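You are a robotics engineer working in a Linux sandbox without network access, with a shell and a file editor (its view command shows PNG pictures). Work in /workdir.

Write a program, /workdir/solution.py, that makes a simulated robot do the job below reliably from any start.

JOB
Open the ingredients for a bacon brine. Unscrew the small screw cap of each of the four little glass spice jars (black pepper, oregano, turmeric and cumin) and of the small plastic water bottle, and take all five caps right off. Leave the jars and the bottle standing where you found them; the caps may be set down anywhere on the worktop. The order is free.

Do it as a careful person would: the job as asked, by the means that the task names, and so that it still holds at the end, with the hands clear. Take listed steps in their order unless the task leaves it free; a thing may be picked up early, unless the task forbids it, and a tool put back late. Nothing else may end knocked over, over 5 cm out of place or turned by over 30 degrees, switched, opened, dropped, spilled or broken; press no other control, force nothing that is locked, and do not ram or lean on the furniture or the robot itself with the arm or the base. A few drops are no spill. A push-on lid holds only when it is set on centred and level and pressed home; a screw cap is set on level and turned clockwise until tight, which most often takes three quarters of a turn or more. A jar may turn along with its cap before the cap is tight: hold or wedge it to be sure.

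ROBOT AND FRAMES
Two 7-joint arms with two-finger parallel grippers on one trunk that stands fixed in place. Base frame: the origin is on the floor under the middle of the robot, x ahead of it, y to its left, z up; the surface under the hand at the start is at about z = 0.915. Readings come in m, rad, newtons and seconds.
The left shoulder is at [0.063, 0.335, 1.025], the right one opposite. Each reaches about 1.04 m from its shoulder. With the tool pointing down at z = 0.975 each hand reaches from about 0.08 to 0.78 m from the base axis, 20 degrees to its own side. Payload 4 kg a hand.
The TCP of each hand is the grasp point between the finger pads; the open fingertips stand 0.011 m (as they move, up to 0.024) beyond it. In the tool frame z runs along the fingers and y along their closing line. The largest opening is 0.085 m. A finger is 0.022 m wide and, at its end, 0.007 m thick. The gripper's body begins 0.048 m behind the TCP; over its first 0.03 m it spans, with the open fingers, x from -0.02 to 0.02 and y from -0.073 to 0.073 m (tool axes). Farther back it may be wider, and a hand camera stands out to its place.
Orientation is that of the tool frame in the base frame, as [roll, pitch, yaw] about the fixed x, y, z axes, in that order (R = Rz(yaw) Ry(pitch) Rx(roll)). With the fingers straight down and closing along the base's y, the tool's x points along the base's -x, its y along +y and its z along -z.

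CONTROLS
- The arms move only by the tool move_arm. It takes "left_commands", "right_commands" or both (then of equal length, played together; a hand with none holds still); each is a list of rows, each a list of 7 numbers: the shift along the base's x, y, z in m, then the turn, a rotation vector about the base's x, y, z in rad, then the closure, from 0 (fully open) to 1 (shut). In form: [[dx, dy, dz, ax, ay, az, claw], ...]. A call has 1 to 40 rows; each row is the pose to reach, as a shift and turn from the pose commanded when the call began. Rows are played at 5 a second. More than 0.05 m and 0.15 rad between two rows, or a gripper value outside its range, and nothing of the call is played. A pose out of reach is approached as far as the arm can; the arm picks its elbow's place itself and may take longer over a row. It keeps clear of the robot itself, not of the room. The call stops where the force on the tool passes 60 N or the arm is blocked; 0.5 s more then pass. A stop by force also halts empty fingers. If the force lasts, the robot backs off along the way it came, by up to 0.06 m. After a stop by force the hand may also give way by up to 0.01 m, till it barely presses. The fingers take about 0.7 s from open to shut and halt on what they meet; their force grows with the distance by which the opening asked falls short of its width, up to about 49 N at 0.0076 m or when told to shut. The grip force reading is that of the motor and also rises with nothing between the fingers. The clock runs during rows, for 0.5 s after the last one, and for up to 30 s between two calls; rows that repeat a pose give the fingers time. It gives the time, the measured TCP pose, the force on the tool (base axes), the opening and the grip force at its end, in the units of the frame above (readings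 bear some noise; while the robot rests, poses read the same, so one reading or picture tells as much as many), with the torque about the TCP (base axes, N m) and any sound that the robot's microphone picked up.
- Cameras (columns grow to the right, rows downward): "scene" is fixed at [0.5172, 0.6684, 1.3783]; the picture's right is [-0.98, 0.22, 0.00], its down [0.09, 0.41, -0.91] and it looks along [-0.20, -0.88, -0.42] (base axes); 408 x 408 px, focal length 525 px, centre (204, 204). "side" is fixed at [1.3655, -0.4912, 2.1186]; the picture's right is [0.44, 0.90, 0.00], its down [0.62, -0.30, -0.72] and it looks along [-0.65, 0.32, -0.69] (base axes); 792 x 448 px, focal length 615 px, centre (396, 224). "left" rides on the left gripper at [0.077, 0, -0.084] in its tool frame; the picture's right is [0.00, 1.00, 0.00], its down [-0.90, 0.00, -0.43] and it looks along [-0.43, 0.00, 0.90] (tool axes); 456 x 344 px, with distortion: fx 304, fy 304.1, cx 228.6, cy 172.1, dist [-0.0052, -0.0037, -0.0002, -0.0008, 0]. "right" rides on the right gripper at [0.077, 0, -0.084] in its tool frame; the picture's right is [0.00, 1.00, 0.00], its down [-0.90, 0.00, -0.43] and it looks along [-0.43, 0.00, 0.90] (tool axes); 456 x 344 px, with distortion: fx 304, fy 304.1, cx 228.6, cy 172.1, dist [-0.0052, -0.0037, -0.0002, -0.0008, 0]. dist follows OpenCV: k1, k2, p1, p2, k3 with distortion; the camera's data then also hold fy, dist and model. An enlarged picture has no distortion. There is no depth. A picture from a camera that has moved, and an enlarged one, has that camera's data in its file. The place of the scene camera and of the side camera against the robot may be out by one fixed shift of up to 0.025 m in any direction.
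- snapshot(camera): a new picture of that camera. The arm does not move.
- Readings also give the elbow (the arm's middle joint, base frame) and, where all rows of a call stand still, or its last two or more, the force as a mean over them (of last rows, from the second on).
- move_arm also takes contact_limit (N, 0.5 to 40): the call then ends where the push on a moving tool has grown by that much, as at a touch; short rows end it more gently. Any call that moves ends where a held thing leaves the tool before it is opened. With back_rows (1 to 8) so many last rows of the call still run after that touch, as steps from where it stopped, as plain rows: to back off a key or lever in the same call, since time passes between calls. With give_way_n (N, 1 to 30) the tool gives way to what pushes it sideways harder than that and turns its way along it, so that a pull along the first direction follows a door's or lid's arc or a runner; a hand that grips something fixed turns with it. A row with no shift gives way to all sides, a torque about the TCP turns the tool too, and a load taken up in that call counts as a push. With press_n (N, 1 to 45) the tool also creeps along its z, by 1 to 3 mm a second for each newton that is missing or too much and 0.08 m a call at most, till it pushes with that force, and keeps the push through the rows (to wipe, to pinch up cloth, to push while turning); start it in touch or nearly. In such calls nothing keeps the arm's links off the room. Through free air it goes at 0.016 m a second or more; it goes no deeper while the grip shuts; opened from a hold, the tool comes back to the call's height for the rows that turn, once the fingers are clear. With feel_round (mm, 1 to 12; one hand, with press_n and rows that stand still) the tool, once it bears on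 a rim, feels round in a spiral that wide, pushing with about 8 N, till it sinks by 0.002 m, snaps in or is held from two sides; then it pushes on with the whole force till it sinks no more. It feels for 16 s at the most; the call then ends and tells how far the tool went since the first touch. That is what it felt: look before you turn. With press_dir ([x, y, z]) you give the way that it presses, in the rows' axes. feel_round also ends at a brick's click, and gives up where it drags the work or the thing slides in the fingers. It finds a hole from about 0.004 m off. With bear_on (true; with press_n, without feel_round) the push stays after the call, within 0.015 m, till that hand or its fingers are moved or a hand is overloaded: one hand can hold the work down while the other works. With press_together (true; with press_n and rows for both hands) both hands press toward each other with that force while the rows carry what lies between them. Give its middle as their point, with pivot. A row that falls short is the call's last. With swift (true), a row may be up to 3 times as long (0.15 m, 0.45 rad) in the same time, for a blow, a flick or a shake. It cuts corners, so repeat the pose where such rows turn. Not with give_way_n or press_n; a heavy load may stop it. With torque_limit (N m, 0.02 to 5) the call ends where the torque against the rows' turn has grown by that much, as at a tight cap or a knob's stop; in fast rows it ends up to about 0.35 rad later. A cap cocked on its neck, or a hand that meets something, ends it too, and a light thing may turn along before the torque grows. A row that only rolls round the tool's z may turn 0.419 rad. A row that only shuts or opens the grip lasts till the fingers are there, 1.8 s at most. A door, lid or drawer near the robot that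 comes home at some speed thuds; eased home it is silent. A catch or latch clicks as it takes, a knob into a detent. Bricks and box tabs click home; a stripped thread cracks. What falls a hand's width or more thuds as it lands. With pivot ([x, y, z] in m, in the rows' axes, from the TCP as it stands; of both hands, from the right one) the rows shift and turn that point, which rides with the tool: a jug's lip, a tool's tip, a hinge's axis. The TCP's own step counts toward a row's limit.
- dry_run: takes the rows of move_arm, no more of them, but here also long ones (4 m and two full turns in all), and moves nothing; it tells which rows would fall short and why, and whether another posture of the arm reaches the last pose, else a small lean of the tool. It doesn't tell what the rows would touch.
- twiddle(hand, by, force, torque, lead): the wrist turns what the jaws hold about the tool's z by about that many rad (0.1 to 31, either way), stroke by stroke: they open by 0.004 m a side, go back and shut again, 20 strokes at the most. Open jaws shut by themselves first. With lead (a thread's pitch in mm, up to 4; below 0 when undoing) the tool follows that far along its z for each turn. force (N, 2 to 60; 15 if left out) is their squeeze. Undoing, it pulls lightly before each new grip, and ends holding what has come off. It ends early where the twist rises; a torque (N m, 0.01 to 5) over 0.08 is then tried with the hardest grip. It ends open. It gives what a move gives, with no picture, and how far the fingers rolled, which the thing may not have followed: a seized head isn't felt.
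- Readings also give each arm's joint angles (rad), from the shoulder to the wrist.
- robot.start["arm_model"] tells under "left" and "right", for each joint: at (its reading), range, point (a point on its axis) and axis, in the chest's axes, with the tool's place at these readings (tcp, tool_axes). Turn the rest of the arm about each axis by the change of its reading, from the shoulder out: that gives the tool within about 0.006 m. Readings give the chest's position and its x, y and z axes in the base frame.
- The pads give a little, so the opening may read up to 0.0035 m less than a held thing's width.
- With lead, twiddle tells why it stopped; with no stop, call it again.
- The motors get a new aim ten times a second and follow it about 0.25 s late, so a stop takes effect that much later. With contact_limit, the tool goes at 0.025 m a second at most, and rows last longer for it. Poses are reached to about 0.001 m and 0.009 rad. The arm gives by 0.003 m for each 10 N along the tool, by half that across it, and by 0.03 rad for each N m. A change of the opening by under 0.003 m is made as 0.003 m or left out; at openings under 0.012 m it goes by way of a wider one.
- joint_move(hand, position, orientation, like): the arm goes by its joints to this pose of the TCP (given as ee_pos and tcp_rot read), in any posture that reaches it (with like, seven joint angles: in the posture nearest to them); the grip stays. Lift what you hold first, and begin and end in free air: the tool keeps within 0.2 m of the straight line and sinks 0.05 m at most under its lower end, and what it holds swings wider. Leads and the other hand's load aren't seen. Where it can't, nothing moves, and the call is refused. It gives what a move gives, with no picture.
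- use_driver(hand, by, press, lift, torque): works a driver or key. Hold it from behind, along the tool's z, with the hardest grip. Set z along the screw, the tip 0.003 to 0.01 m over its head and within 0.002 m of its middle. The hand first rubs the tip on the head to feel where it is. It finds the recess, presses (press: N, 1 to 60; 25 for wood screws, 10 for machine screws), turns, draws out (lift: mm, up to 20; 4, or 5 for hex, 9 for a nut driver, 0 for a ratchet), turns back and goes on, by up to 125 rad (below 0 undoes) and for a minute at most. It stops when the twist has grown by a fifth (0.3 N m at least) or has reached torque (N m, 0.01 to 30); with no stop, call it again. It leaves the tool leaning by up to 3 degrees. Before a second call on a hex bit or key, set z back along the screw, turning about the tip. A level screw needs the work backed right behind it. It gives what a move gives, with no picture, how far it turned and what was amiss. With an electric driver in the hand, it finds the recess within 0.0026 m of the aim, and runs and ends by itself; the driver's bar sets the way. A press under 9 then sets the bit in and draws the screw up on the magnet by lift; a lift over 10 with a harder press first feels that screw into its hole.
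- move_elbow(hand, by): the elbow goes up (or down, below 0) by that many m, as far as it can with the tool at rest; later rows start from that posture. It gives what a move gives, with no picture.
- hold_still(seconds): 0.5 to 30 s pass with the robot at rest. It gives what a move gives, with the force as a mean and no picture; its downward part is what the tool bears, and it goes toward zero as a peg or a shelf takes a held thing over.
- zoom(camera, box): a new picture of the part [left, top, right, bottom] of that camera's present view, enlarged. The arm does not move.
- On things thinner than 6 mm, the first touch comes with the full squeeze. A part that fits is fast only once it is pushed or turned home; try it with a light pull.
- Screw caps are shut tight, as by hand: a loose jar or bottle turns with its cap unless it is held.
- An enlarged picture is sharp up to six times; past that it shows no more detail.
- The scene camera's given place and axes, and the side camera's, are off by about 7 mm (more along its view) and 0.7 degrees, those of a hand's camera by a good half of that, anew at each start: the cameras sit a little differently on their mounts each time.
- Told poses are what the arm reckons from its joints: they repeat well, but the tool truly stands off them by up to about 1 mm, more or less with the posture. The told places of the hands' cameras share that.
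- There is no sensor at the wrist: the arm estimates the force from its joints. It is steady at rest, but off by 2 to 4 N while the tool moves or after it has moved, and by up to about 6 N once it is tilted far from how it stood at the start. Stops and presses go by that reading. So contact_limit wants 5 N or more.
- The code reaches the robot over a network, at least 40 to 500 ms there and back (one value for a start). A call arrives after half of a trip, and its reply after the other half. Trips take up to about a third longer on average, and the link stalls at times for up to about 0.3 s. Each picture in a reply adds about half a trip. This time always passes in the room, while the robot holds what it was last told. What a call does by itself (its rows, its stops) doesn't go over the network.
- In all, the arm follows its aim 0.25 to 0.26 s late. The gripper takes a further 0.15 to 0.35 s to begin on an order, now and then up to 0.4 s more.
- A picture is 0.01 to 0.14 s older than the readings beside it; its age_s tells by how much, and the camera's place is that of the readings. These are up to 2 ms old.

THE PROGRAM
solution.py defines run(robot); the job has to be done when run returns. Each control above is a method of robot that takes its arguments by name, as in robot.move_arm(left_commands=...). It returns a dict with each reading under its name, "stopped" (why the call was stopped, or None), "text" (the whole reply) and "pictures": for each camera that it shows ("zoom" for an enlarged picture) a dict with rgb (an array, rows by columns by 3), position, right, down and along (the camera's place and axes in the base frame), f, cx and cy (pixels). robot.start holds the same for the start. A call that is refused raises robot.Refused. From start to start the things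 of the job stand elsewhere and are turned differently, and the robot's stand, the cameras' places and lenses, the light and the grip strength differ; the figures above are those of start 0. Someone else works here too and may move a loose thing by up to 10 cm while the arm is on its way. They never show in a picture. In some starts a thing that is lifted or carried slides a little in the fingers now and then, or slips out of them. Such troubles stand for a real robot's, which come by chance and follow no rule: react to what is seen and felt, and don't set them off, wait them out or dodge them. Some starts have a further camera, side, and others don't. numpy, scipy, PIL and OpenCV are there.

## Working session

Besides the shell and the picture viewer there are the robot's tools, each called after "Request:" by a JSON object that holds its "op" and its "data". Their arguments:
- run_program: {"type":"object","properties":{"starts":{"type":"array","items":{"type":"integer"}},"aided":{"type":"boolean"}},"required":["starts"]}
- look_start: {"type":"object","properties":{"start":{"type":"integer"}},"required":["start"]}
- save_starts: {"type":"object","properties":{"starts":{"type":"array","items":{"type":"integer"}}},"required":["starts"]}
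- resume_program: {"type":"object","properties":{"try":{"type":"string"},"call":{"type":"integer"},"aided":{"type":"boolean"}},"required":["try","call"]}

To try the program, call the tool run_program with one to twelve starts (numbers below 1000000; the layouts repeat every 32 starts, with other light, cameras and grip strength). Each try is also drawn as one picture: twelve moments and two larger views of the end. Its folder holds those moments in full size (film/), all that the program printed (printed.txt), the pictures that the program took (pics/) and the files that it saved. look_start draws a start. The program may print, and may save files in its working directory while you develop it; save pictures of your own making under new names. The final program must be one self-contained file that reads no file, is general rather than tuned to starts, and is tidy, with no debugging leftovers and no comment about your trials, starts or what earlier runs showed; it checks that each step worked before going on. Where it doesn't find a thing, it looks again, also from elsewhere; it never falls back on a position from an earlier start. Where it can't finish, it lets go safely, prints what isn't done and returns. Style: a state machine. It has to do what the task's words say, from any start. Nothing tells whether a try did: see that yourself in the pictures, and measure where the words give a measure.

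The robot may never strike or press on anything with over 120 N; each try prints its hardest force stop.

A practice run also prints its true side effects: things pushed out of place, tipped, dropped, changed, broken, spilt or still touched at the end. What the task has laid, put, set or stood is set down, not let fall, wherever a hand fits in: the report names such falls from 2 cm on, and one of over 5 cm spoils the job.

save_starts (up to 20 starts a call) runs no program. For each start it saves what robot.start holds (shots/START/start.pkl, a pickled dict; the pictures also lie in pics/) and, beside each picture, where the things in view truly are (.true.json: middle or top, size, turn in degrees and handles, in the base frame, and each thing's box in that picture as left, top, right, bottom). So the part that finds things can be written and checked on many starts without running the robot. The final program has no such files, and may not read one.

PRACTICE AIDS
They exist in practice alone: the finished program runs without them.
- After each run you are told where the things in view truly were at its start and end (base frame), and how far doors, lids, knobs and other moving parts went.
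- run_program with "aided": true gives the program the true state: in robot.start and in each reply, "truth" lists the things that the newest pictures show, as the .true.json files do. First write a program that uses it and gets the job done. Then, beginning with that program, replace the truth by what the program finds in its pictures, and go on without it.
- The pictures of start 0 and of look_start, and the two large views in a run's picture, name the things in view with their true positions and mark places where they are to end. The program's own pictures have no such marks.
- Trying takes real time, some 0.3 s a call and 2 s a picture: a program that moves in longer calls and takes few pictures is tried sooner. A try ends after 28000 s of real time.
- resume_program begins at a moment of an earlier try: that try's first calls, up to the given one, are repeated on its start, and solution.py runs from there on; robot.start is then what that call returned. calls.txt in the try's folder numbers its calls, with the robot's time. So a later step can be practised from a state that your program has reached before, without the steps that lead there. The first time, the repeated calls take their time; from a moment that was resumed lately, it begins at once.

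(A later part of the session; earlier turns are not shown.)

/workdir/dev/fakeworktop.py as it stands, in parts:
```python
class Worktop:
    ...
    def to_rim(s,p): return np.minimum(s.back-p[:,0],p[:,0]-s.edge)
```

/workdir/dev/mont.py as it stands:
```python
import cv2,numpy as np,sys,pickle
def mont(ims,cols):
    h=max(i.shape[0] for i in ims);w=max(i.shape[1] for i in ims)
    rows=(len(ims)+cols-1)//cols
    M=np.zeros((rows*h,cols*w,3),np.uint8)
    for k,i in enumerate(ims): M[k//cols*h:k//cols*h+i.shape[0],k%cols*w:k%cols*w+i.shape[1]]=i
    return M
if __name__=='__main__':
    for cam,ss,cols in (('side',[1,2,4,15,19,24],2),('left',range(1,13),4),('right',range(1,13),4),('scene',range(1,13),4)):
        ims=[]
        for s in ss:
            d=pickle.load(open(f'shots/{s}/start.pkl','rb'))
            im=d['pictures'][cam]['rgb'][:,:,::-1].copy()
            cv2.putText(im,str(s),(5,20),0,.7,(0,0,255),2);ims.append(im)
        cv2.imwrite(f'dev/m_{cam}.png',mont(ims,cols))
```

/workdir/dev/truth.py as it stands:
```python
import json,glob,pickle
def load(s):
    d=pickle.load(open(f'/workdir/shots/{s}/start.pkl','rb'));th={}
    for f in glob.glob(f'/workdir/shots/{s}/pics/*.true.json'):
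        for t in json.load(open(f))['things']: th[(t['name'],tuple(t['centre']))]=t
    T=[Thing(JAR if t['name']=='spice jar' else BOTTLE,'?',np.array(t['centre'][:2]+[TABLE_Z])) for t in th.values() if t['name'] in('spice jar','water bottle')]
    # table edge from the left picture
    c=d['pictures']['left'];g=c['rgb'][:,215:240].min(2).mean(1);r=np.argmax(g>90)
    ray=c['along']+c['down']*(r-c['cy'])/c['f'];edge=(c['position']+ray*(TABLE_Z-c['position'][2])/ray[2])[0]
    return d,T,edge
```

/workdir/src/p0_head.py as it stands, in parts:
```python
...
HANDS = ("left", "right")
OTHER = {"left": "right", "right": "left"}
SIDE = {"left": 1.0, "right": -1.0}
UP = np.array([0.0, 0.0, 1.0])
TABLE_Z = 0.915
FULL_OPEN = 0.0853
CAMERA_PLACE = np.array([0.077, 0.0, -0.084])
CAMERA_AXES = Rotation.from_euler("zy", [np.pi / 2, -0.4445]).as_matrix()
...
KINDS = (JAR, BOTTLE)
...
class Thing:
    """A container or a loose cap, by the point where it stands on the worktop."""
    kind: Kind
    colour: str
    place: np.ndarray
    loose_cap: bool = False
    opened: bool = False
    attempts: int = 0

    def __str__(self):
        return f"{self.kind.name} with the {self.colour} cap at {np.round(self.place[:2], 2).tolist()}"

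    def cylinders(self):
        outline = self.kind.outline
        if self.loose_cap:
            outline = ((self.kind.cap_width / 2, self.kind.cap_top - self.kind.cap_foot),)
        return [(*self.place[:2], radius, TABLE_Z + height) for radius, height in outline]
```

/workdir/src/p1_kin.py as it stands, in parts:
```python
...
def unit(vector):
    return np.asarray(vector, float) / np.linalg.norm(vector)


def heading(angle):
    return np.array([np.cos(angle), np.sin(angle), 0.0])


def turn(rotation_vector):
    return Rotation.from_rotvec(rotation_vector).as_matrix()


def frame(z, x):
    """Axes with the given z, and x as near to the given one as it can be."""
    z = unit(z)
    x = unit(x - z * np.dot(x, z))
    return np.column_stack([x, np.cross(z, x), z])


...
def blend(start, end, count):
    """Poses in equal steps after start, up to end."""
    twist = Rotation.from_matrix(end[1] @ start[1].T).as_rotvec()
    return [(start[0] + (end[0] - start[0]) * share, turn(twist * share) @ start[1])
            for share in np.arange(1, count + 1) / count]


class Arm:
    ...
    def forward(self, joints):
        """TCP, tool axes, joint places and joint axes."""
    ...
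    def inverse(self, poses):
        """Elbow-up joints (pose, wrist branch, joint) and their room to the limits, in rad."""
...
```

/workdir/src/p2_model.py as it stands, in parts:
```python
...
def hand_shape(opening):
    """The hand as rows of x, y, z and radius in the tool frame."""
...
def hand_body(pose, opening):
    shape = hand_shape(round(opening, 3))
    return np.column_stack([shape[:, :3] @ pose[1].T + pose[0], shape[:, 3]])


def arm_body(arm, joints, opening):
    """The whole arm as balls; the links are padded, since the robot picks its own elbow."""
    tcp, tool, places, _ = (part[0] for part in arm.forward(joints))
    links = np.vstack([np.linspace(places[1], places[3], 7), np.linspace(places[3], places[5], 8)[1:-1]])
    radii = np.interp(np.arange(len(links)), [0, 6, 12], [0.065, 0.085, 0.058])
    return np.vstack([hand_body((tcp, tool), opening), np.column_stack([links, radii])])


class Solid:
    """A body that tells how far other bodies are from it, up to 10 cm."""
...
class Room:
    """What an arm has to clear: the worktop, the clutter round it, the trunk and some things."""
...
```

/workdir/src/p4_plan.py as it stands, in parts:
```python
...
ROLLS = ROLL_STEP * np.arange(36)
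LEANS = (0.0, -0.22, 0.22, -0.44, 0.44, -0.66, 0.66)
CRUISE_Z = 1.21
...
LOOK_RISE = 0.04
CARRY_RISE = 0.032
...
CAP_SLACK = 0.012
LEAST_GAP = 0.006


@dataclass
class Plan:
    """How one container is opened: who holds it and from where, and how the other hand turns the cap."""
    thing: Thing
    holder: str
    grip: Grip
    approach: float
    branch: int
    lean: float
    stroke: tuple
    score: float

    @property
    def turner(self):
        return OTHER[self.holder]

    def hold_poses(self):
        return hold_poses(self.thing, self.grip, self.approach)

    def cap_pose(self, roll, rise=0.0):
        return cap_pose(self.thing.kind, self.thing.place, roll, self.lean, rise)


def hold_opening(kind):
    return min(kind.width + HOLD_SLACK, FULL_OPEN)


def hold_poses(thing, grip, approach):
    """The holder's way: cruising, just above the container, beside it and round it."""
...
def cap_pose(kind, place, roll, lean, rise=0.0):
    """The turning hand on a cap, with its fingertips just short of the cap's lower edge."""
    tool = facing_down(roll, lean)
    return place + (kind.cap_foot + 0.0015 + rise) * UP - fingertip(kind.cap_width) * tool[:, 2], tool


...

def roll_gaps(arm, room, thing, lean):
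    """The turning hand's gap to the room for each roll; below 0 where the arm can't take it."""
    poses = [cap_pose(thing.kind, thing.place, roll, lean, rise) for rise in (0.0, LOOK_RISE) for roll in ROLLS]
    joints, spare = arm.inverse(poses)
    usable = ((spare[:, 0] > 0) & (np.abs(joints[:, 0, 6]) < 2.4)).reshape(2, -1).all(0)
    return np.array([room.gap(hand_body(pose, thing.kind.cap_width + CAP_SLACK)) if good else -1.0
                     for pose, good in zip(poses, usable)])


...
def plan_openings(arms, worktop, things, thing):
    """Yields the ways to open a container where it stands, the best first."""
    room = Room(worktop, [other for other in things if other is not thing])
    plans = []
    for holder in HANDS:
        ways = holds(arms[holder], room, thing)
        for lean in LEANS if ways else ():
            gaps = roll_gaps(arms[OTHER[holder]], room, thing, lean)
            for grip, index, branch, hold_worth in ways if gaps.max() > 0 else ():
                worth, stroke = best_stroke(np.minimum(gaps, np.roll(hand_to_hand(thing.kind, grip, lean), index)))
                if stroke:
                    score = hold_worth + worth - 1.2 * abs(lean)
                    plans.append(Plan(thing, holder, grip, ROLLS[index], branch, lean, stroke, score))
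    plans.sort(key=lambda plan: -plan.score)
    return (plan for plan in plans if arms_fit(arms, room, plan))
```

View /workdir/dev/m.png

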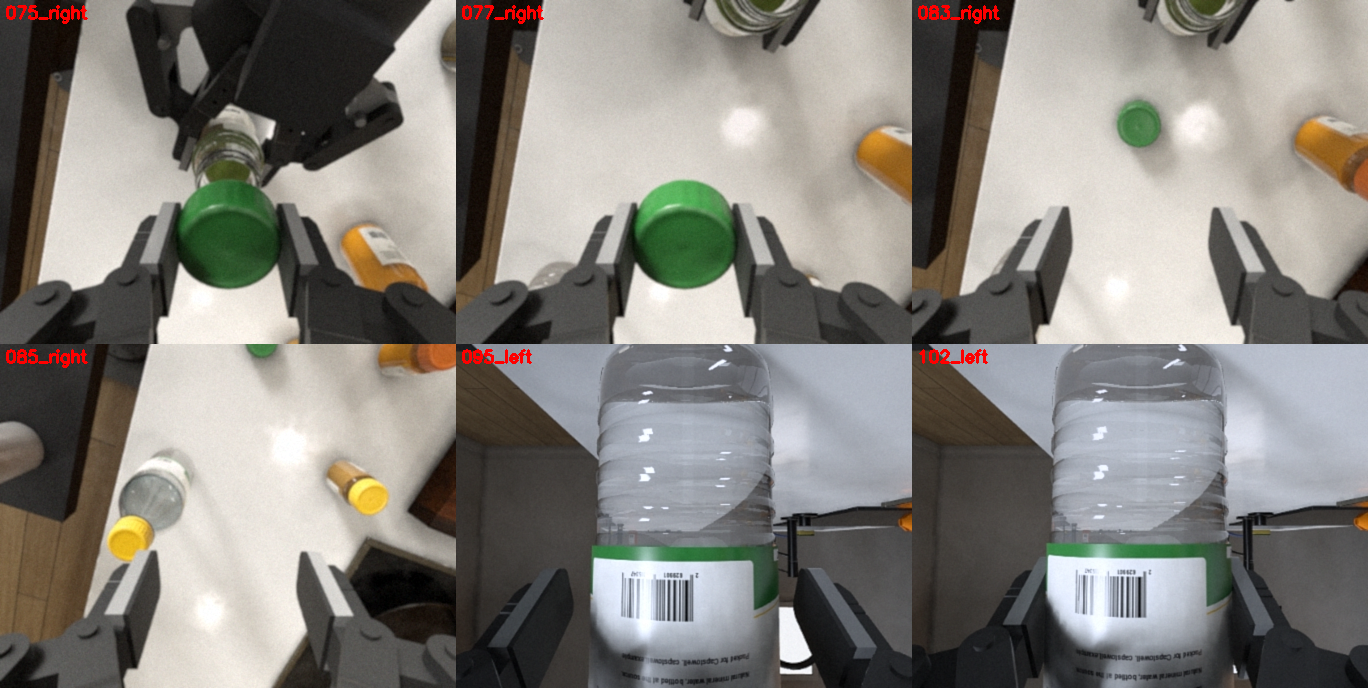

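```bash
cd /workdir; cat > dev/t4.py <<'E'
import time,sys
for f in ('src/p0_head','src/p1_kin','src/p2_model','dev/fakeworktop','src/p4_plan','dev/truth'): exec(open(f+'.py').read())
np.set_printoptions(precision=3,suppress=True,linewidth=220)
order=np.r_[22:36,0:15]
for s,i in ((12,2),(15,0),(17,1),(28,3)):
    d,T,edge=load(s);arms={h:Arm(d,h) for h in HANDS};W=Worktop(edge,edge+0.385);t=T[i]
    print(s,t.place,[ (o.place-t.place)[:2] for o in T if o is not t],edge+0.385-t.place[0])
    room=Room(W,[o for o in T if o is not t])
    print('az     ',*['%4d'%(k*10) for k in order])
    for gi,g in enumerate(t.kind.grips):
        print('hand g',gi,*['%4d'%(1000*min(room.gap(hand_body(p,0.063)) for p in hold_poses(t,g,ROLLS[k])[2:])) for k in order],sep=' ')
        for h in HANDS:
            print('  ik',h[0],' ',*['%4d'%(100*arms[h].inverse(hold_poses(t,g,ROLLS[k]))[1].min(0).max()) for k in order])
E
python3 dev/t4.py
```

```text
12 [0.586 0.043 0.915] [array([-0.088, -0.125]), array([-0.027,  0.073]), array([ 0.027, -0.235]), array([-0.002, -0.42 ])] 0.1331382151336794
az       220  230  240  250  260  270  280  290  300  310  320  330  340  350    0   10   20   30   40   50   60   70   80   90  100  110  120  130  140
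hand g 0  -39  -30  -20  -20  -20  -20  -18  -21  -19  -19  -19  -20  -19  -18  -13   -5   -1   -7  -22  -49  -48  -21   -7  -34  -38  -12  -18  -30  -39
  ik l   -100 -100 -100   10   30   48   67   51   34   20   10    3    8   17   30   46   65   54   35   16   -3 -100 -100 -100 -100 -100 -100 -100 -100
  ik r   -100 -100 -100 -100 -100 -100 -100 -100 -100 -100   22   42   62   73   54   39   28    8    7   27   38   53   71   63   43   23 -100 -100 -100
hand g 1  -30  -19  -19  -21  -21  -19  -18  -21  -18  -19  -21  -20  -19  -19  -13   -3   -1  -10  -22  -49  -48  -22  -10  -20  -25   -1   -1  -19  -30
  ik l   -100 -100 -100    9   29   48   68   53   36   23   14   -6   12   20   32   48   66   54   35   15 -100 -100 -100 -100 -100 -100 -100 -100 -100
  ik r   -100 -100 -100 -100 -100 -100 -100 -100 -100 -100   19   41   62   74   56   42   31    2    1   30   41   55   73   63   42   20 -100 -100 -100
hand g 2  -36  -28  -20  -21  -19  -20  -18  -20  -19  -19  -19  -20  -19  -19  -13   -7   -1   -3  -19  -29  -29  -18   -4   -1    0   -3  -12  -28  -36
  ik l   -100 -100 -100    4   27   47   66   60   46   34   15  -27    8   31   42   56   72   53   33   11 -100 -100 -100 -100 -100 -100 -100 -100 -100
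  ik r   -100 -100 -100 -100 -100 -100 -100 -100 -100 -100   -7   36   58   73   57   42   22   -3   -6   21   41   56   72   59   38    0 -100 -100 -100
15 [ 0.619 -0.026  0.915] [array([0.045, 0.283]), array([0.024, 0.068]), array([-0.058, -0.111]), array([ 0.003, -0.223])] 0.1449141156500493
az       220  230  240  250  260  270  280  290  300  310  320  330  340  350    0   10   20   30   40   50   60   70   80   90  100  110  120  130  140
hand g 0  -36  -26  -18  -21  -32  -22  -19  -21  -20  -19  -18   -8    3    3    3    5   -7  -21  -21  -33  -53  -43  -29  -66  -35   -6  -18  -26  -36
  ik l   -100 -100 -100    7   38   58   79   64   48   35   13    2   26   41   55   73   69   48   27 -100 -100 -100 -100 -100 -100 -100 -100 -100 -100
  ik r   -100 -100 -100 -100 -100 -100 -100 -100 -100   15   36   56   75   57   41   28   16    2   22   31   45   62   69   49   30    8 -100 -100 -100
hand g 1  -23  -18  -18  -20  -20  -18  -18  -21  -19  -19  -18   -6    4    3    5    5   -8  -21  -19  -33  -52  -43  -30  -68  -36    0    6  -12  -23
  ik l   -100 -100 -100 -100   35   57   79   66   50   37    9   -4   23   44   57   75   68   47   24 -100 -100 -100 -100 -100 -100 -100 -100 -100 -100
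  ik r   -100 -100 -100 -100 -100 -100 -100 -100 -100   12   35   55   76   59   43   31   12   -6   21   34   48   64   69   49   28  -22 -100 -100 -100
hand g 2  -31  -22  -18  -20  -20  -18  -18  -19  -20  -20  -18  -11    0    3    5    5   -8  -20  -18  -28  -29  -29  -30  -57  -36   -3   -1  -22  -31
  ik l   -100 -100 -100 -100   24   52   74   60   44   27    3  -22   15   36   52   68   63   41  -18 -100 -100 -100 -100 -100 -100 -100 -100 -100 -100
  ik r   -100 -100 -100 -100 -100 -100 -100 -100 -100 -100   30   52   73   62   47   29    6  -27   13   37   52   67   66   45   22 -100 -100 -100 -100
17 [0.558 0.367 0.915] [array([-0.129, -0.267]), array([-0.058, -0.11 ]), array([-0.086, -0.509]), array([ 0.05, -0.57])] 0.1514248528361215
az       220  230  240  250  260  270  280  290  300  310  320  330  340  350    0   10   20   30   40   50   60   70   80   90  100  110  120  130  140
hand g 0  -34  -24  -18  -30  -45  -50  -45  -30   -7   24   24   24   24   24   16    4   -8  -21  -20  -33  -52  -42  -21  -17  -12   -1  -18  -24  -34
  ik l   -100 -100 -100 -100  -26   -9    6   21   37   47   29   12   -3  -17  -24  -24  -15   -1   14   32   50   35   19    4  -12  -29 -100 -100 -100
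  ik r   -100 -100 -100 -100 -100 -100 -100 -100 -100 -100 -100 -100 -100 -100 -100   13   55   48   24   -1    1   27   51   51    4 -100 -100 -100 -100
hand g 1  -21   -8    0  -23  -37  -42  -37  -23    0   28   28   28   28   25   16    4   -9  -21  -19  -33  -52  -43  -21  -20  -12   -1    9   -8  -21
  ik l   -100 -100 -100 -100  -28   -9    7   23   38   48   30   14   -1  -13  -20  -19  -11    0   16   33   51   36   21    4  -12  -31 -100 -100 -100
  ik r   -100 -100 -100 -100 -100 -100 -100 -100 -100 -100 -100 -100 -100 -100 -100 -100   39   42   20    0    2   23   44   35 -100 -100 -100 -100 -100
hand g 2  -29  -19    5    5   -7  -11   -7    5   23   23   23   23   23   23   16    4   -9  -20  -19  -28  -29  -29  -20  -19  -12   -1    5  -19  -29
  ik l   -100 -100 -100 -100  -30   -8    8   25   41   52   36   21    9    0  -10   -4    1   11   23   38   54   39   23    6  -11  -34 -100 -100 -100
  ik r   -100 -100 -100 -100 -100 -100 -100 -100 -100 -100 -100 -100 -100 -100 -100 -100 -100   25   10  -20  -16   14   22 -100 -100 -100 -100 -100 -100
28 [ 0.548 -0.166  0.915] [array([-0.079,  0.049]), array([-0.117,  0.409]), array([0.067, 0.24 ]), array([-0.004, -0.176])] 0.21809441610076252
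az       220  230  240  250  260  270  280  290  300  310  320  330  340  350    0   10   20   30   40   50   60   70   80   90  100  110  120  130  140
hand g 0  -18  -16   -1  -35  -32  -14  -19  -21  -18  -18  -19  -22  -20  -18  -20  -20  -20  -11    0    8    2  -20  -45  -67  -37  -13    3  -16  -18
  ik l   -100 -100 -100   43   65   87   69   54   29    4    6   31   55   71   85   63   42 -100 -100 -100 -100 -100 -100 -100 -100 -100 -100 -100 -100
  ik r   -100 -100 -100 -100 -100 -100  -17    0   16   31   47   41   23    6   -7  -17  -20  -15   -3   11   28   46   42   26   10   -5  -23 -100 -100
hand g 1    8   12    6  -19  -17  -14  -19  -20  -19  -20  -20  -23  -20  -18  -20  -21  -19  -11    0    8    0  -20  -45  -66  -37  -12    1   12    8
  ik l   -100 -100 -100   36   63   84   71   53   28    1    3   30   54   72   84   62   32 -100 -100 -100 -100 -100 -100 -100 -100 -100 -100 -100 -100
  ik r   -100 -100 -100 -100 -100 -100  -18    0   16   33   49   42   24    9   -4  -13  -16  -11    0   13   30   47   44   28   11   -5  -25 -100 -100
hand g 2   23   22    9    3   -7  -14  -19  -21  -18  -20  -27  -29  -24  -18  -19  -21  -20  -11   -3    6    5  -20  -45  -66  -37  -13    6   18   23
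  ik l   -100 -100 -100    5   50   73   54   37   19  -10   -6   21   39   56   73   46   -4 -100 -100 -100 -100 -100 -100 -100 -100 -100 -100 -100 -100
  ik r   -100 -100 -100 -100 -100 -100  -20    0   18   34   51   47   32   18    8    1  -25    2   10   22   36   51   46   29   12   -5  -28 -100 -100
```

```bash
cd /workdir; df -h . | tail -1; grep -o "stopped in row 6.*" runs/005_start0/printed.txt | head -2; cat > src/p5_plan2.py <<'E'

def spots_round(place, distances, count):
    return [place + distance * heading(angle) for distance in distances
            for angle in np.arange(count) * 2 * np.pi / count]


def plan_carry(arms, worktop, things, thing, goal):
    """The hand, roll and lean with which to shift a container by its top; None if there are none."""
    room = Room(worktop, [other for other in things if other is not thing])
    track = np.linspace(thing.place, goal, 8)
    if room.gap(np.column_stack([track[1:] + 0.05 * UP, np.full(7, thing.kind.width / 2)])) < LEAST_GAP:
        return None
    options = []
    for hand, lean in product(HANDS, LEANS):
        gaps = np.min([roll_gaps(arms[hand], room, thing.kind, place, lean) for place in track[[0, 3, 7]]], axis=0)
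        gaps = np.minimum(gaps, np.minimum(np.roll(gaps, 1), np.roll(gaps, -1)) + 0.02)
        if gaps.max() >= LEAST_GAP:
            options.append((min(gaps.max(), 0.02) / 0.02 - abs(lean), hand, ROLLS[gaps.argmax()], lean))
    return max(options)[1:] if options else None


def plan_work_place(arms, worktop, things, thing):
    """A near place where a hemmed-in container can be opened well; None if there is none."""
    others = [other for other in things if other is not thing]
    room, found = Room(worktop, others), []
    for distance in (0.03, 0.055, 0.08, 0.12):
        spots = [spot for spot in spots_round(thing.place, [distance], 12)
                 if worktop.to_rim(spot[None])[0] > thing.kind.width / 2 + 0.02]
        spots.sort(key=lambda spot: -room.gap(np.array([[*(spot + 0.3 * UP - 0.2 * UP), 0.0]])))
        for spot in spots[:6]:
            plan = next(plan_openings(arms, worktop, others, Thing(thing.kind, thing.colour, spot)), None)
            if plan and plan_carry(arms, worktop, things, thing, spot):
                found.append((plan.score - 8.0 * distance, len(found), spot))
                if plan.score >= GOOD_SCORE:
                    return spot
    return max(found)[2] if found else None


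def cruise_over(arm, pose):
    """A pose over the given one and over all containers, leant toward the shoulder as far as reach asks."""
    point = pose[0] + max(CRUISE_Z - pose[0][2], 0.02) * UP
    hinge = unit(np.cross(UP, arm.points[1] - point))
    options = [(point, turn(hinge * lean) @ pose[1]) for lean in (0.0, 0.12, 0.24, 0.36, 0.5, 0.65)]
    return max(options, key=lambda option: min(path_room(arm, blend(pose, option, 4)), 0.12))


def path_room(arm, poses):
    """The least room to the joint limits along poses with the wrist bent down; below 0 if the joints jump."""
    joints, spare = arm.inverse(poses)
    return spare[:, 0].min() if np.abs(np.diff(joints[:, 0], axis=0)).max() < 1.0 else -1.0


def plan_set_down(arms, worktop, things, plan, roll, holding):
    """The turner's way from the lifted cap to a free spot, as poses, and that spot; None if there is none."""
    kind, arm, place = plan.thing.kind, arms[plan.turner], plan.thing.place
    room = Room(worktop, things)
    beside = Room(worktop, [other for other in things if other is not plan.thing])
    leaving = Solid(np.vstack([hand_body(pose, hold_opening(kind)) for pose in plan.hold_poses()[1:3]]))
    shut = [other.place for other in things if not (other.opened or other.loose_cap or other is plan.thing)]
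    options = []
    for spot in spots_round(place, (0.075, 0.10, 0.13, 0.16, 0.2, 0.25), 18):
        ball = np.array([[*(spot + 0.03 * UP), kind.cap_width / 2]])
        if worktop.to_rim(spot[None])[0] > 0.055 and min(room.gap(ball), leaving.gap(ball)) > 0.015:
            nearest = min([np.linalg.norm(spot - other) for other in shut], default=1.0)
            worth = 10.0 * min(nearest, 0.2) - 6.0 * np.linalg.norm(spot - place)
            options += [(worth - 0.25 * abs(swing) - 0.6 * abs(lean), spot, roll + swing, lean)
                        for swing in (0.0, 0.4, -0.4, 0.8, -0.8, 1.3, -1.3) for lean in {plan.lean, 0.0}]
    options.sort(key=lambda option: -option[0])
    lifted = plan.cap_pose(roll, CARRY_RISE)
    for margin in (0.014, LEAST_GAP):
        for _, spot, end_roll, lean in options:
            down = cap_pose(kind, spot - kind.cap_foot * UP, end_roll, lean)
            over = cap_pose(kind, spot, end_roll, lean, CARRY_RISE)
            opened = hand_body(down, kind.cap_width + CAP_SLACK)
            if min(room.gap(opened[opened[:, 2] > TABLE_Z + 0.008]), holding.gap(opened)) < margin:
                continue
            across, sinking = blend(lifted, over, 6), blend(over, down, 4)
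            if path_room(arm, [lifted] + across + sinking) <= 0 or not carry_is_level(plan.lean, lean):
                continue
            bodies = [arm_body(arm, posture, kind.cap_width + CAP_SLACK)
                      for posture in arm.inverse(across + sinking[:-1])[0][:, 0]]
            if min(min(beside.gap(body), holding.gap(body)) for body in bodies) >= margin:
                return [over, down], spot
    return None


def carry_is_level(start_lean, end_lean):
    return start_lean == end_lean


def view_pose(eye, target, picture_down):
    """The tool pose that puts the hand's camera at eye, looking at target."""
    camera = frame(target - eye, picture_down) @ turn(-UP * np.pi / 2)
    tool = camera @ CAMERA_AXES.T
    return eye - tool @ CAMERA_PLACE, tool


def in_sight(eye, target, solids, room):
    """Whether nothing stands between eye and a cap at target."""
    way = target - eye
    ray = np.linspace(eye, target - 0.03 * unit(way), 24)
    ray = np.column_stack([ray, np.linspace(0.0, 0.016, len(ray))])
    return all(body.gap(ray) > 0 for body in [*solids, room])


def plan_views(arm, posture, target, solids, room):
    """Yields postures from which a hand sees target past the solids, those near the given posture first."""
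    poses = []
    for distance, climb, bearing, spin in product((0.3, 0.38), (0.85, 1.05, 1.25), ROLLS[::3], ROLLS[::9]):
        eye = target + distance * (np.cos(climb) * heading(bearing) + np.sin(climb) * UP)
        pose = view_pose(eye, target, heading(bearing + spin))
        if pose[0][2] >= CRUISE_Z:
            poses.append(pose)
    joints, spare = arm.inverse(poses)
    for index in np.argsort(np.linalg.norm(joints[:, 0] - posture, axis=1)):
        if spare[index, 0] > 0.05:
            body, pose = arm_body(arm, joints[index, 0], FULL_OPEN), poses[index]
            if (min(solid.gap(body) for solid in [*solids, room]) > 0.04
                    and in_sight(pose[0] + pose[1] @ CAMERA_PLACE, target, solids, room)):
                yield joints[index, 0]


def rest_posture(arm, hand):
    """A posture high on the arm's own side, out of the other arm's way."""
    tool = frame(np.array([0.75, -0.1 * SIDE[hand], -0.65]), UP)
    return arm.inverse([(np.array([0.42, 0.42 * SIDE[hand], 1.36]), tool)])[0][0, 0]


def plan_route(arm, start, goal, rest, opening, obstacles):
    """Postures through which an arm's joints can go from start to goal; None if no way tried is clear."""
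    def gap(posture):
        body = arm_body(arm, posture, opening)
        return min(obstacle.gap(body) for obstacle in obstacles)

    margin = min(0.03, gap(start) - 0.003, gap(goal) - 0.003)
    raised = np.array([0.0, -0.3, 0.0, -0.1, 0.0, 0.0, 0.0])
    middle = (start + goal) / 2
    for via in ([], [middle + raised], [start + raised, goal + raised], [(middle + rest) / 2], [rest],
                [start + raised, rest, goal + raised]):
        stops = [start, *via, goal]
        legs = [np.linspace(a, b, int(np.abs(b - a).max() / 0.12) + 2) for a, b in zip(stops, stops[1:])]
        if all(gap(posture) >= margin for leg in legs for posture in leg):
            return [posture for leg in legs for posture in split_leg(arm, leg)]
    return None


def split_leg(arm, leg):
    """The ends of pieces of a leg, each so short that the tool keeps near its straight line."""
    points = arm.forward(leg)[0]
    stray = np.linalg.norm(points - np.linspace(points[0], points[-1], len(leg)), axis=1).max()
    sag = min(points[0, 2], points[-1, 2]) - points[:, 2].min()
    if len(leg) < 4 or (stray < 0.08 and sag < 0.02):
        return [leg[-1]]
    return split_leg(arm, leg[:len(leg) // 2 + 1]) + split_leg(arm, leg[len(leg) // 2:])

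E
python3 - <<'E'
s=open('/workdir/src/p4_plan.py').read()
s=s.replace("def roll_gaps(arm, room, thing, lean):","def roll_gaps(arm, room, kind, place, lean):")
s=s.replace("poses = [cap_pose(thing.kind, thing.place, roll, lean, rise) for rise in","poses = [cap_pose(kind, place, roll, lean, rise) for rise in")
s=s.replace("room.gap(hand_body(pose, thing.kind.cap_width + CAP_SLACK)) if good","room.gap(hand_body(pose, kind.cap_width + CAP_SLACK)) if good")
s=s.replace("roll_gaps(arms[OTHER[holder]], room, thing, lean)","roll_gaps(arms[OTHER[holder]], room, thing.kind, thing.place, lean)")
s=s.replace("LEAST_GAP = 0.006\n","LEAST_GAP = 0.006\nFAIR_SCORE = 2.3\nGOOD_SCORE = 3.2\n")
open('/workdir/src/p4_plan.py','w').write(s)
s=open('/workdir/src/p5_plan2.py').read()
# the cap has to stay level, so the lean is kept all the way
s=s.replace('''            options += [(worth - 0.25 * abs(swing) - 0.6 * abs(lean), spot, roll + swing, lean)
                        for swing in (0.0, 0.4, -0.4, 0.8, -0.8, 1.3, -1.3) for lean in {plan.lean, 0.0}]''','''            options += [(worth - 0.25 * abs(swing), spot, roll + swing)
                        for swing in (0.0, 0.4, -0.4, 0.8, -0.8, 1.3, -1.3)]''')
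s=s.replace("for _, spot, end_roll, lean in options:","for _, spot, end_roll in options:")
s=s.replace("end_roll, lean)","end_roll, plan.lean)").replace("end_roll, lean, CARRY_RISE)","end_roll, plan.lean, CARRY_RISE)")
s=s.replace(" or not carry_is_level(plan.lean, lean)","")
s=s.replace('''def carry_is_level(start_lean, end_lean):
    return start_lean == end_lean


''','')
s=s.replace("spot + 0.3 * UP - 0.2 * UP","spot + 0.1 * UP")
open('/workdir/src/p5_plan2.py','w').write(s)
E
```

```text
/dev/vda        252G  1.5G   80G   2% /
stopped in row 6 (right hand): the force on the tool changed by as much as was asked; the commanded pose now lies on the row's line, as far along as the tool got
stopped in row 6 (right hand): the force on the tool changed by as much as was asked; the commanded pose now lies on the row's line, as far along as the tool got"]
```

```bash
cd /workdir; cat > dev/hue.py <<'E'
import pickle,json,numpy as np,cv2,sys
sys.path.insert(0,'dev')
from mont import mont
rows=[];crops=[]
for s in range(32):
    d=pickle.load(open(f'shots/{s}/start.pkl','rb'))
    for h in('left','right'):
        c=d['pictures'][h];im=c['rgb'].astype(np.float32)
        mn=im.min(2);mx=im.max(2)
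        m=(mn>0.7*np.percentile(mn,85))&(mx<250)
        w=np.median(im[m],0); g=im/w
        hsv=cv2.cvtColor(g.astype(np.float32),cv2.COLOR_RGB2HSV)
        for t in json.load(open(f'shots/{s}/pics/000_{h}.true.json'))['things']:
            if t['name']!='lid':continue
            x0,y0,x1,y1=t['box']
            if x0<2 or y0<2 or x1>453 or y1>341 or x1-x0<26: continue
            p=hsv[y0:y1,x0:x1];p=p[int(p.shape[0]*.3):int(p.shape[0]*.75),int(p.shape[1]*.25):int(p.shape[1]*.75)].reshape(-1,3)
            if np.percentile(p[:,1],10)<0.3: continue
            rows.append((s,h,t['centre'][2],*np.median(p,0),*w))
            cx,cy=(x0+x1)//2,(y0+y1)//2
            pad=np.pad(c['rgb'],((60,60),(60,60),(0,0)))
            crops.append(pad[cy+10:cy+90,cx+20:cx+100,::-1])
a=np.array([r[2:] for r in rows])
np.set_printoptions(precision=2,suppress=True)
for name,lo,hi in(('orange',0,33),('yellow',33,70),('green',70,180)):
    m=(a[:,1]>=lo)&(a[:,1]<hi);print(name,m.sum(),a[m].min(0),a[m].max(0))
o=np.argsort(a[:,1])
cv2.imwrite('dev/m.png',mont([crops[i] for i in o],18))
E
python3 dev/hue.py
```

```text
Traceback (most recent call last):
  File "/workdir/dev/hue.py", line 15, in <module>
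    x0,y0,x1,y1=t['box']
                ~^^^^^^^
KeyError: 'box'
```

View /workdir/dev/m.png

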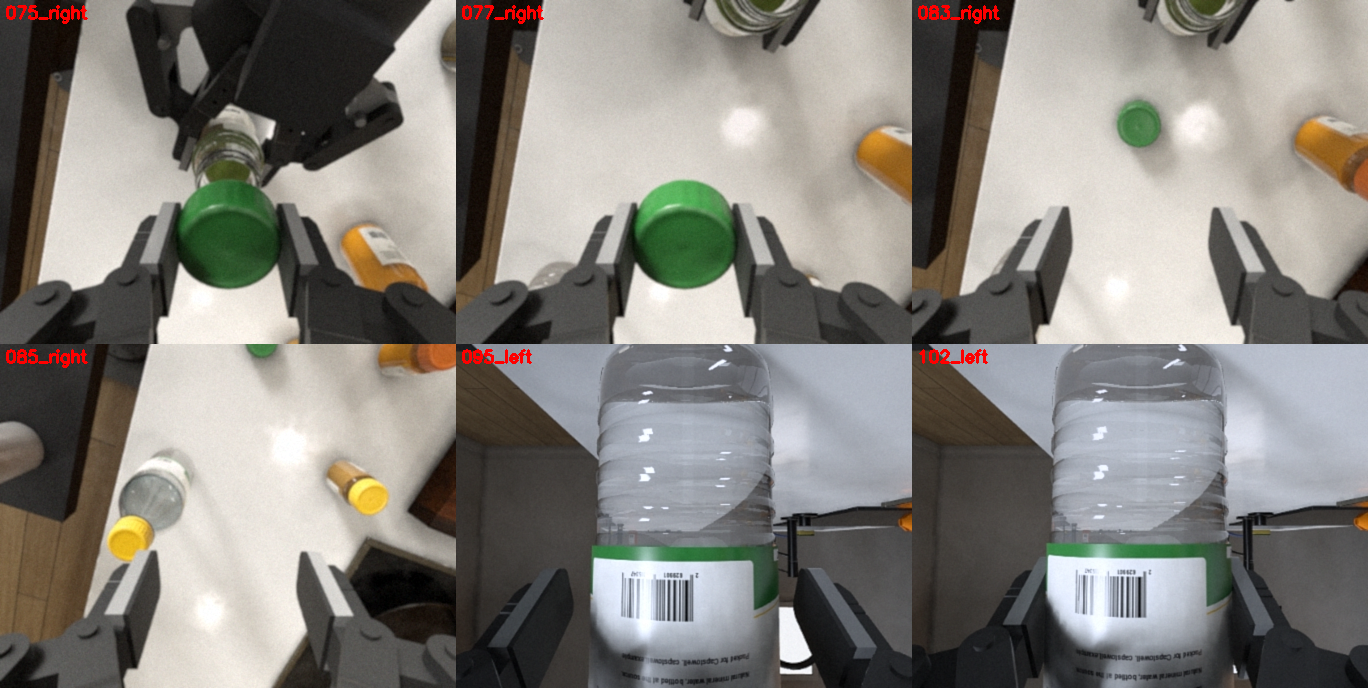

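```bash
cd /workdir; sed -i "s/if t\['name'\]!='lid':continue/if t['name']!='lid' or 'box' not in t:continue/" dev/hue.py; python3 dev/hue.py
```

```text
orange 47 [  1.01  21.35   0.56   0.74 168.   173.   155.  ] [  1.01  26.05   0.89   1.11 221.   225.   222.  ]
yellow 70 [  1.01  42.07   0.54   0.8  168.   169.   155.  ] [  1.12  49.91   0.87   1.19 226.   225.   222.  ]
green 32 [  1.01 119.92   0.37   0.45 168.   169.   155.  ] [  1.01 126.57   0.55   0.59 226.   225.   222.  ]
```

View /workdir/dev/m.png

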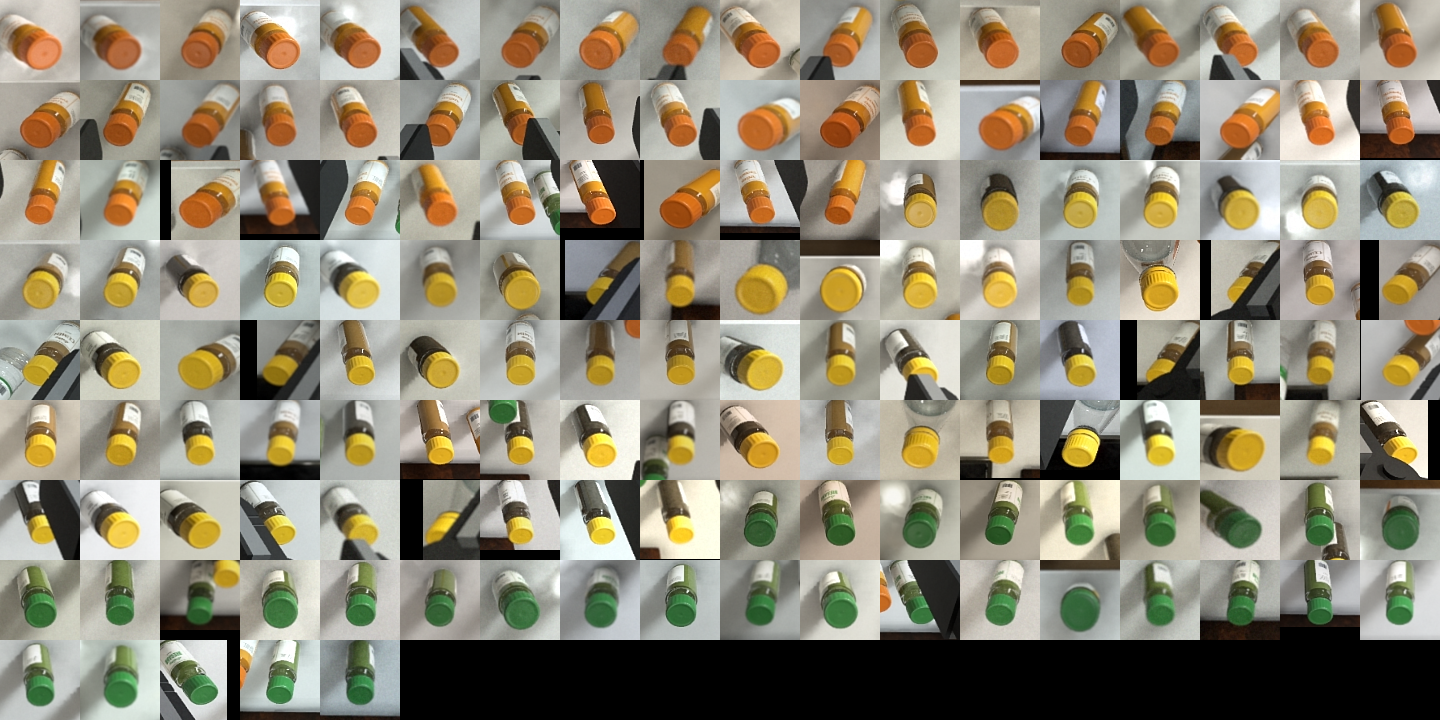

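```bash
cd /workdir; cat > src/p3_see.py <<'E'

# ---------------------------------------------------------------- seeing

# Per cap colour: the range of hues in degrees, and the least chroma against the worktop's white.
CAP_COLOURS = {"orange": (8.0, 30.0, 0.22), "yellow": (39.5, 64.0, 0.26), "green": (104.0, 155.0, 0.07)}
WORK_AREA = np.array([[0.15, -0.62], [0.88, 0.62]])


class Shot:
    """A hand camera's picture, freed of distortion and balanced on the worktop's white."""

    def __init__(self, hand, picture, opening):
        self.hand, self.opening = hand, opening
        self.told_eye = np.array(picture["position"], float)
        self.told_axes = np.column_stack([picture["right"], picture["down"], picture["along"]])
        self.eye, self.axes = self.told_eye, self.told_axes
        self.lens = np.array([[picture["f"], 0, picture["cx"] - 0.5],
                              [0, picture.get("fy", picture["f"]), picture["cy"] - 0.5], [0, 0, 1.0]])
        rgb = cv2.undistort(np.ascontiguousarray(picture["rgb"]), self.lens,
                            np.array(picture.get("dist", np.zeros(5)), float))
        rgb = cv2.GaussianBlur(rgb.astype(np.float32), (0, 0), 0.7)
        least, most = rgb.min(2), rgb.max(2)
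        pale = (least >= 0.75 * np.percentile(least, 90)) & (most < 252)
        rgb /= np.maximum(np.median(rgb[pale], axis=0), 1.0) if pale.any() else 255.0
        self.hue, self.saturation, self.value = cv2.split(cv2.cvtColor(rgb, cv2.COLOR_RGB2HSV))

    def correct(self, error):
        """Allows for the camera's shift and turn on its mount, given in its own axes."""
        self.eye, self.axes = self.told_eye + self.told_axes @ error[:3], self.told_axes @ turn(error[3:])

    def project(self, points):
        seen = (points - self.eye) @ self.axes @ self.lens.T
        return seen[..., :2] / np.maximum(seen[..., 2:], 1e-4)

    def ray(self, pixel):
        return np.linalg.solve(self.lens, [*pixel, 1.0])

    def point_at(self, pixel, z):
        way = self.axes @ self.ray(pixel)
        return self.eye + way * (z - self.eye[2]) / min(way[2], -1e-3)

    def sample(self, image, pixels):
        """The image at the pixels; 0 outside it."""
        return ndimage.map_coordinates(image, [pixels[..., 1], pixels[..., 0]], order=1, output=float)

    def unhidden(self):
        """1 where the picture shows the room rather than the hand's own fingers."""
        clear = np.zeros(self.hue.shape, np.uint8)
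        clear[3:-3, 3:-3] = 1
        seen = (hand_shape(round(self.opening, 3))[:, :3] - CAMERA_PLACE) @ CAMERA_AXES
        seen = seen[seen[:, 2] > 0.03]
        for (column, row, _), depth in zip(seen @ self.lens.T / seen[:, 2:], seen[:, 2]):
            cv2.circle(clear, (int(column), int(row)), int(0.011 * self.lens[0, 0] / depth), 0, -1)
        return clear

    def tint(self, colour):
        """How strongly each pixel has a cap colour; above 1 it counts as that colour."""
        low, high, least = CAP_COLOURS[colour]
        in_range = np.clip(np.minimum(self.hue - low, high - self.hue) / 3.0 + 0.5, 0, 1)
        return in_range * (self.saturation > 0.2) * self.saturation * self.value / least


@dataclass(eq=False)
class Sighting:
    """One reading of a coloured patch as a cap of some kind, on its container or lying loose."""
    hand: str
    eye: np.ndarray
    axes: np.ndarray
    ray: np.ndarray
    kind: Kind
    colour: str
    loose_cap: bool
    merit: float
    patch: object
    place: np.ndarray


def cap_height(kind, loose_cap):
    """The z of a cap's middle."""
    return TABLE_Z + (kind.cap_top + kind.cap_foot) / 2 - loose_cap * kind.cap_foot


def cap_outline(shot, kind, middle):
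    """Evenly spaced pixels round a cap's silhouette, and the outward normals there."""
    ring = np.array([heading(angle) for angle in np.arange(32) * np.pi / 16])
    radius, half = kind.cap_width / 2, (kind.cap_top - kind.cap_foot) / 2
    points = np.vstack([ring * (radius - inset) + middle + z * UP
                        for inset, z in ((0.0, -half), (0.0, half - 0.002), (0.002, half))])
    hull = cv2.convexHull(shot.project(points).astype(np.float32))[:, 0]
    hull = np.vstack([hull, hull[:1]])
    length = np.append(0, np.cumsum(np.linalg.norm(np.diff(hull, axis=0), axis=1)))
    marks = np.linspace(0, length[-1], 48, endpoint=False)
    outline = np.column_stack([np.interp(marks, length, hull[:, 0]), np.interp(marks, length, hull[:, 1])])
    normals = (np.roll(outline, -1, axis=0) - np.roll(outline, 1, axis=0)) @ [[0, -1], [1, 0]]
    normals *= np.sign((normals * (outline - outline.mean(0))).sum())
    return outline, normals / np.maximum(np.linalg.norm(normals, axis=1, keepdims=True), 1e-9)


def inside(outline):
    middle = outline.mean(0)
    return np.vstack([middle + (outline - middle) * share for share in (0.25, 0.5, 0.75)])


def fit_cap(shot, tint, kind, z, pixel):
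    """Fits a cap's silhouette at height z to the edges round a pixel: its pixel and merit, or None."""
    for scope in (0.45, 0.3, 0.2, 0.2):
        outline, normals = cap_outline(shot, kind, shot.point_at(pixel, z))
        size = np.linalg.norm(outline - outline.mean(0), axis=1).mean()
        steps = np.arange(-scope * size - 4, scope * size + 4.1, 0.5)
        profile = shot.sample(tint, outline[:, None] + steps[:, None] * normals[:, None])
        fall = profile[:, 3:-7] - profile[:, 7:-3]
        fall *= (profile[:, :-10] > 0.8) & (profile[:, 10:] < 0.55 * profile[:, :-10])
        offsets, weights = steps[5:-5][fall.argmax(1)], (fall.max(1) > 0.3).astype(float)
        found, design = weights > 0, np.column_stack([normals, np.ones(len(normals))])
        if found.mean() < 0.45:
            return None
        tolerance = 0.9 + 0.03 * size
        for _ in range(6):
            shift = np.linalg.solve((design.T * weights) @ design + 0.01 * np.eye(3), (design.T * weights) @ offsets)
            misses = offsets - design @ shift
            weights = found / (1 + (misses / tolerance) ** 2) ** 2
        pixel = pixel + shift[:2]
    support = np.mean(found & (np.abs(misses) < tolerance))
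    filled = np.mean(shot.sample(tint, inside(outline)) > 0.7)
    oversize = abs(shift[2]) / (0.5 + 0.04 * size)
    if support < 0.55 or filled < 0.8 or oversize > 2.0:
        return None
    return pixel, support * filled - 0.1 * oversize ** 2


def sight_caps(shot):
    """Every way in which the coloured patches of a picture can be read as caps."""
    sightings = []
    for colour in CAP_COLOURS:
        tint = shot.tint(colour)
        mask = cv2.morphologyEx((tint > 1).astype(np.uint8), cv2.MORPH_CLOSE, np.ones((3, 3), np.uint8))
        depth = cv2.distanceTransform(ndimage.binary_fill_holes(mask).astype(np.uint8), cv2.DIST_L2, 5)
        for _ in range(12):
            row, column = np.unravel_index(depth.argmax(), depth.shape)
            radius, pixel, patch = float(depth[row, column]), np.array([column, row], float), object()
            if radius < 4:
                break
            cv2.circle(depth, (int(column), int(row)), int(1.3 * radius) + 1, 0, -1)
            for kind, loose_cap in product(KINDS, (False, True)):
                z = cap_height(kind, loose_cap)
                middle = shot.point_at(pixel, z)
                expected = shot.lens[0, 0] * kind.cap_width / 2 / max((middle - shot.eye) @ shot.axes[:, 2], 0.03)
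                in_area = np.all((WORK_AREA[0] < middle[:2]) & (middle[:2] < WORK_AREA[1]))
                fit = in_area and 0.55 < radius / expected < 1.4 and fit_cap(shot, tint, kind, z, pixel)
                if fit:
                    place = shot.point_at(fit[0], z) + (TABLE_Z - z) * UP
                    sightings.append(Sighting(shot.hand, shot.told_eye, shot.told_axes, shot.ray(fit[0]),
                                              kind, colour, loose_cap, fit[1], patch, place))
    return sightings


def matching(sightings, thing, tolerance):
    """The sightings that may be of a thing (or of the thing that another sighting shows)."""
    return [seen for seen in sightings
            if (seen.kind, seen.colour, seen.loose_cap) == (thing.kind, thing.colour, thing.loose_cap)
            and np.linalg.norm(seen.place - thing.place) < tolerance]


def gather(sightings, tolerance):
    """Groups sightings into things: only the right reading of a cap falls on one place from all sides."""
    things = []
    while sightings:
        groups = [list({id(seen.eye): seen for seen in matching(sightings, seed, tolerance)}.values())
                  for seed in sightings]
        group = max(groups, key=lambda members: sum(seen.merit for seen in members))
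        if len(group) < 2 or sum(seen.merit for seen in group) < 1.2:
            break
        first, used = group[0], {seen.patch for seen in group}
        thing = Thing(first.kind, first.colour, np.median([seen.place for seen in group], axis=0), first.loose_cap,
                      track=group)
        if all(np.linalg.norm(thing.place - other.place) > 0.025 for other in things):
            things.append(thing)
        sightings = [seen for seen in sightings if seen.patch not in used]
    return things


class Calibration:
    """Finds how the hand cameras sit on their mounts from caps that were seen from several sides."""
    SPREAD = np.array([0.004] * 3 + [0.007] * 3)

    def __init__(self):
        self.errors = {hand: np.zeros(6) for hand in HANDS}
        self.tracks = []

    def refine(self, things):
        """Updates the cameras' errors, and with them the places of the things that have sightings."""
        things = [thing for thing in things if thing.track]
        self.tracks += [thing.track for thing in things if not any(thing.track is known for known in self.tracks)]
        sightings = [seen for track in self.tracks for seen in track]
        if not sightings:
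            return
        owner = np.repeat(np.arange(len(self.tracks)), [len(track) for track in self.tracks])
        hand, eye, axes, ray, z = (np.array(column) for column in zip(*[
            (HANDS.index(seen.hand), seen.eye, seen.axes, seen.ray, cap_height(seen.kind, seen.loose_cap))
            for seen in sightings]))

        def locate(scaled):
            error = (scaled.reshape(2, 6) * self.SPREAD)[hand]
            start = eye + (axes @ error[:, :3, None])[..., 0]
            way = (axes @ turn(error[:, 3:]) @ ray[..., None])[..., 0]
            travel = way * ((z - start[:, 2]) / way[:, 2])[:, None]
            places, weight = (start + travel)[:, :2], 1 / (0.0022 * np.linalg.norm(travel, axis=1))
            means = np.column_stack([np.bincount(owner, weight ** 2 * axis) for axis in places.T])
            means /= np.bincount(owner, weight ** 2)[:, None]
            return means, np.append((places - means[owner]) * weight[:, None], scaled)

        guess = np.concatenate([self.errors[name] / self.SPREAD for name in HANDS])
        best = least_squares(lambda scaled: locate(scaled)[1], guess, loss="soft_l1", f_scale=1.5).x
        self.errors = dict(zip(HANDS, best.reshape(2, 6) * self.SPREAD))
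        for track, mean in zip(self.tracks, locate(best)[0]):
            for thing in things:
                if thing.track is track:
                    thing.place = np.append(mean, TABLE_Z)


class Worktop:
    """A map of the bare, white worktop. What else lies beyond its front edge is low clutter."""
    CLUTTER_HEIGHT = 0.09
    CELL = 0.005
    CORNER = np.array([0.0, -0.8])
    SHAPE = (220, 320)

    def __init__(self, shots):
        cells = np.moveaxis(np.indices(self.SHAPE), 0, -1) * self.CELL + self.CORNER
        points = np.dstack([cells, np.full(self.SHAPE, TABLE_Z)])
        views, white = np.zeros(self.SHAPE), np.zeros(self.SHAPE)
        for shot in shots:
            pixels, clear = shot.project(points), shot.unhidden()
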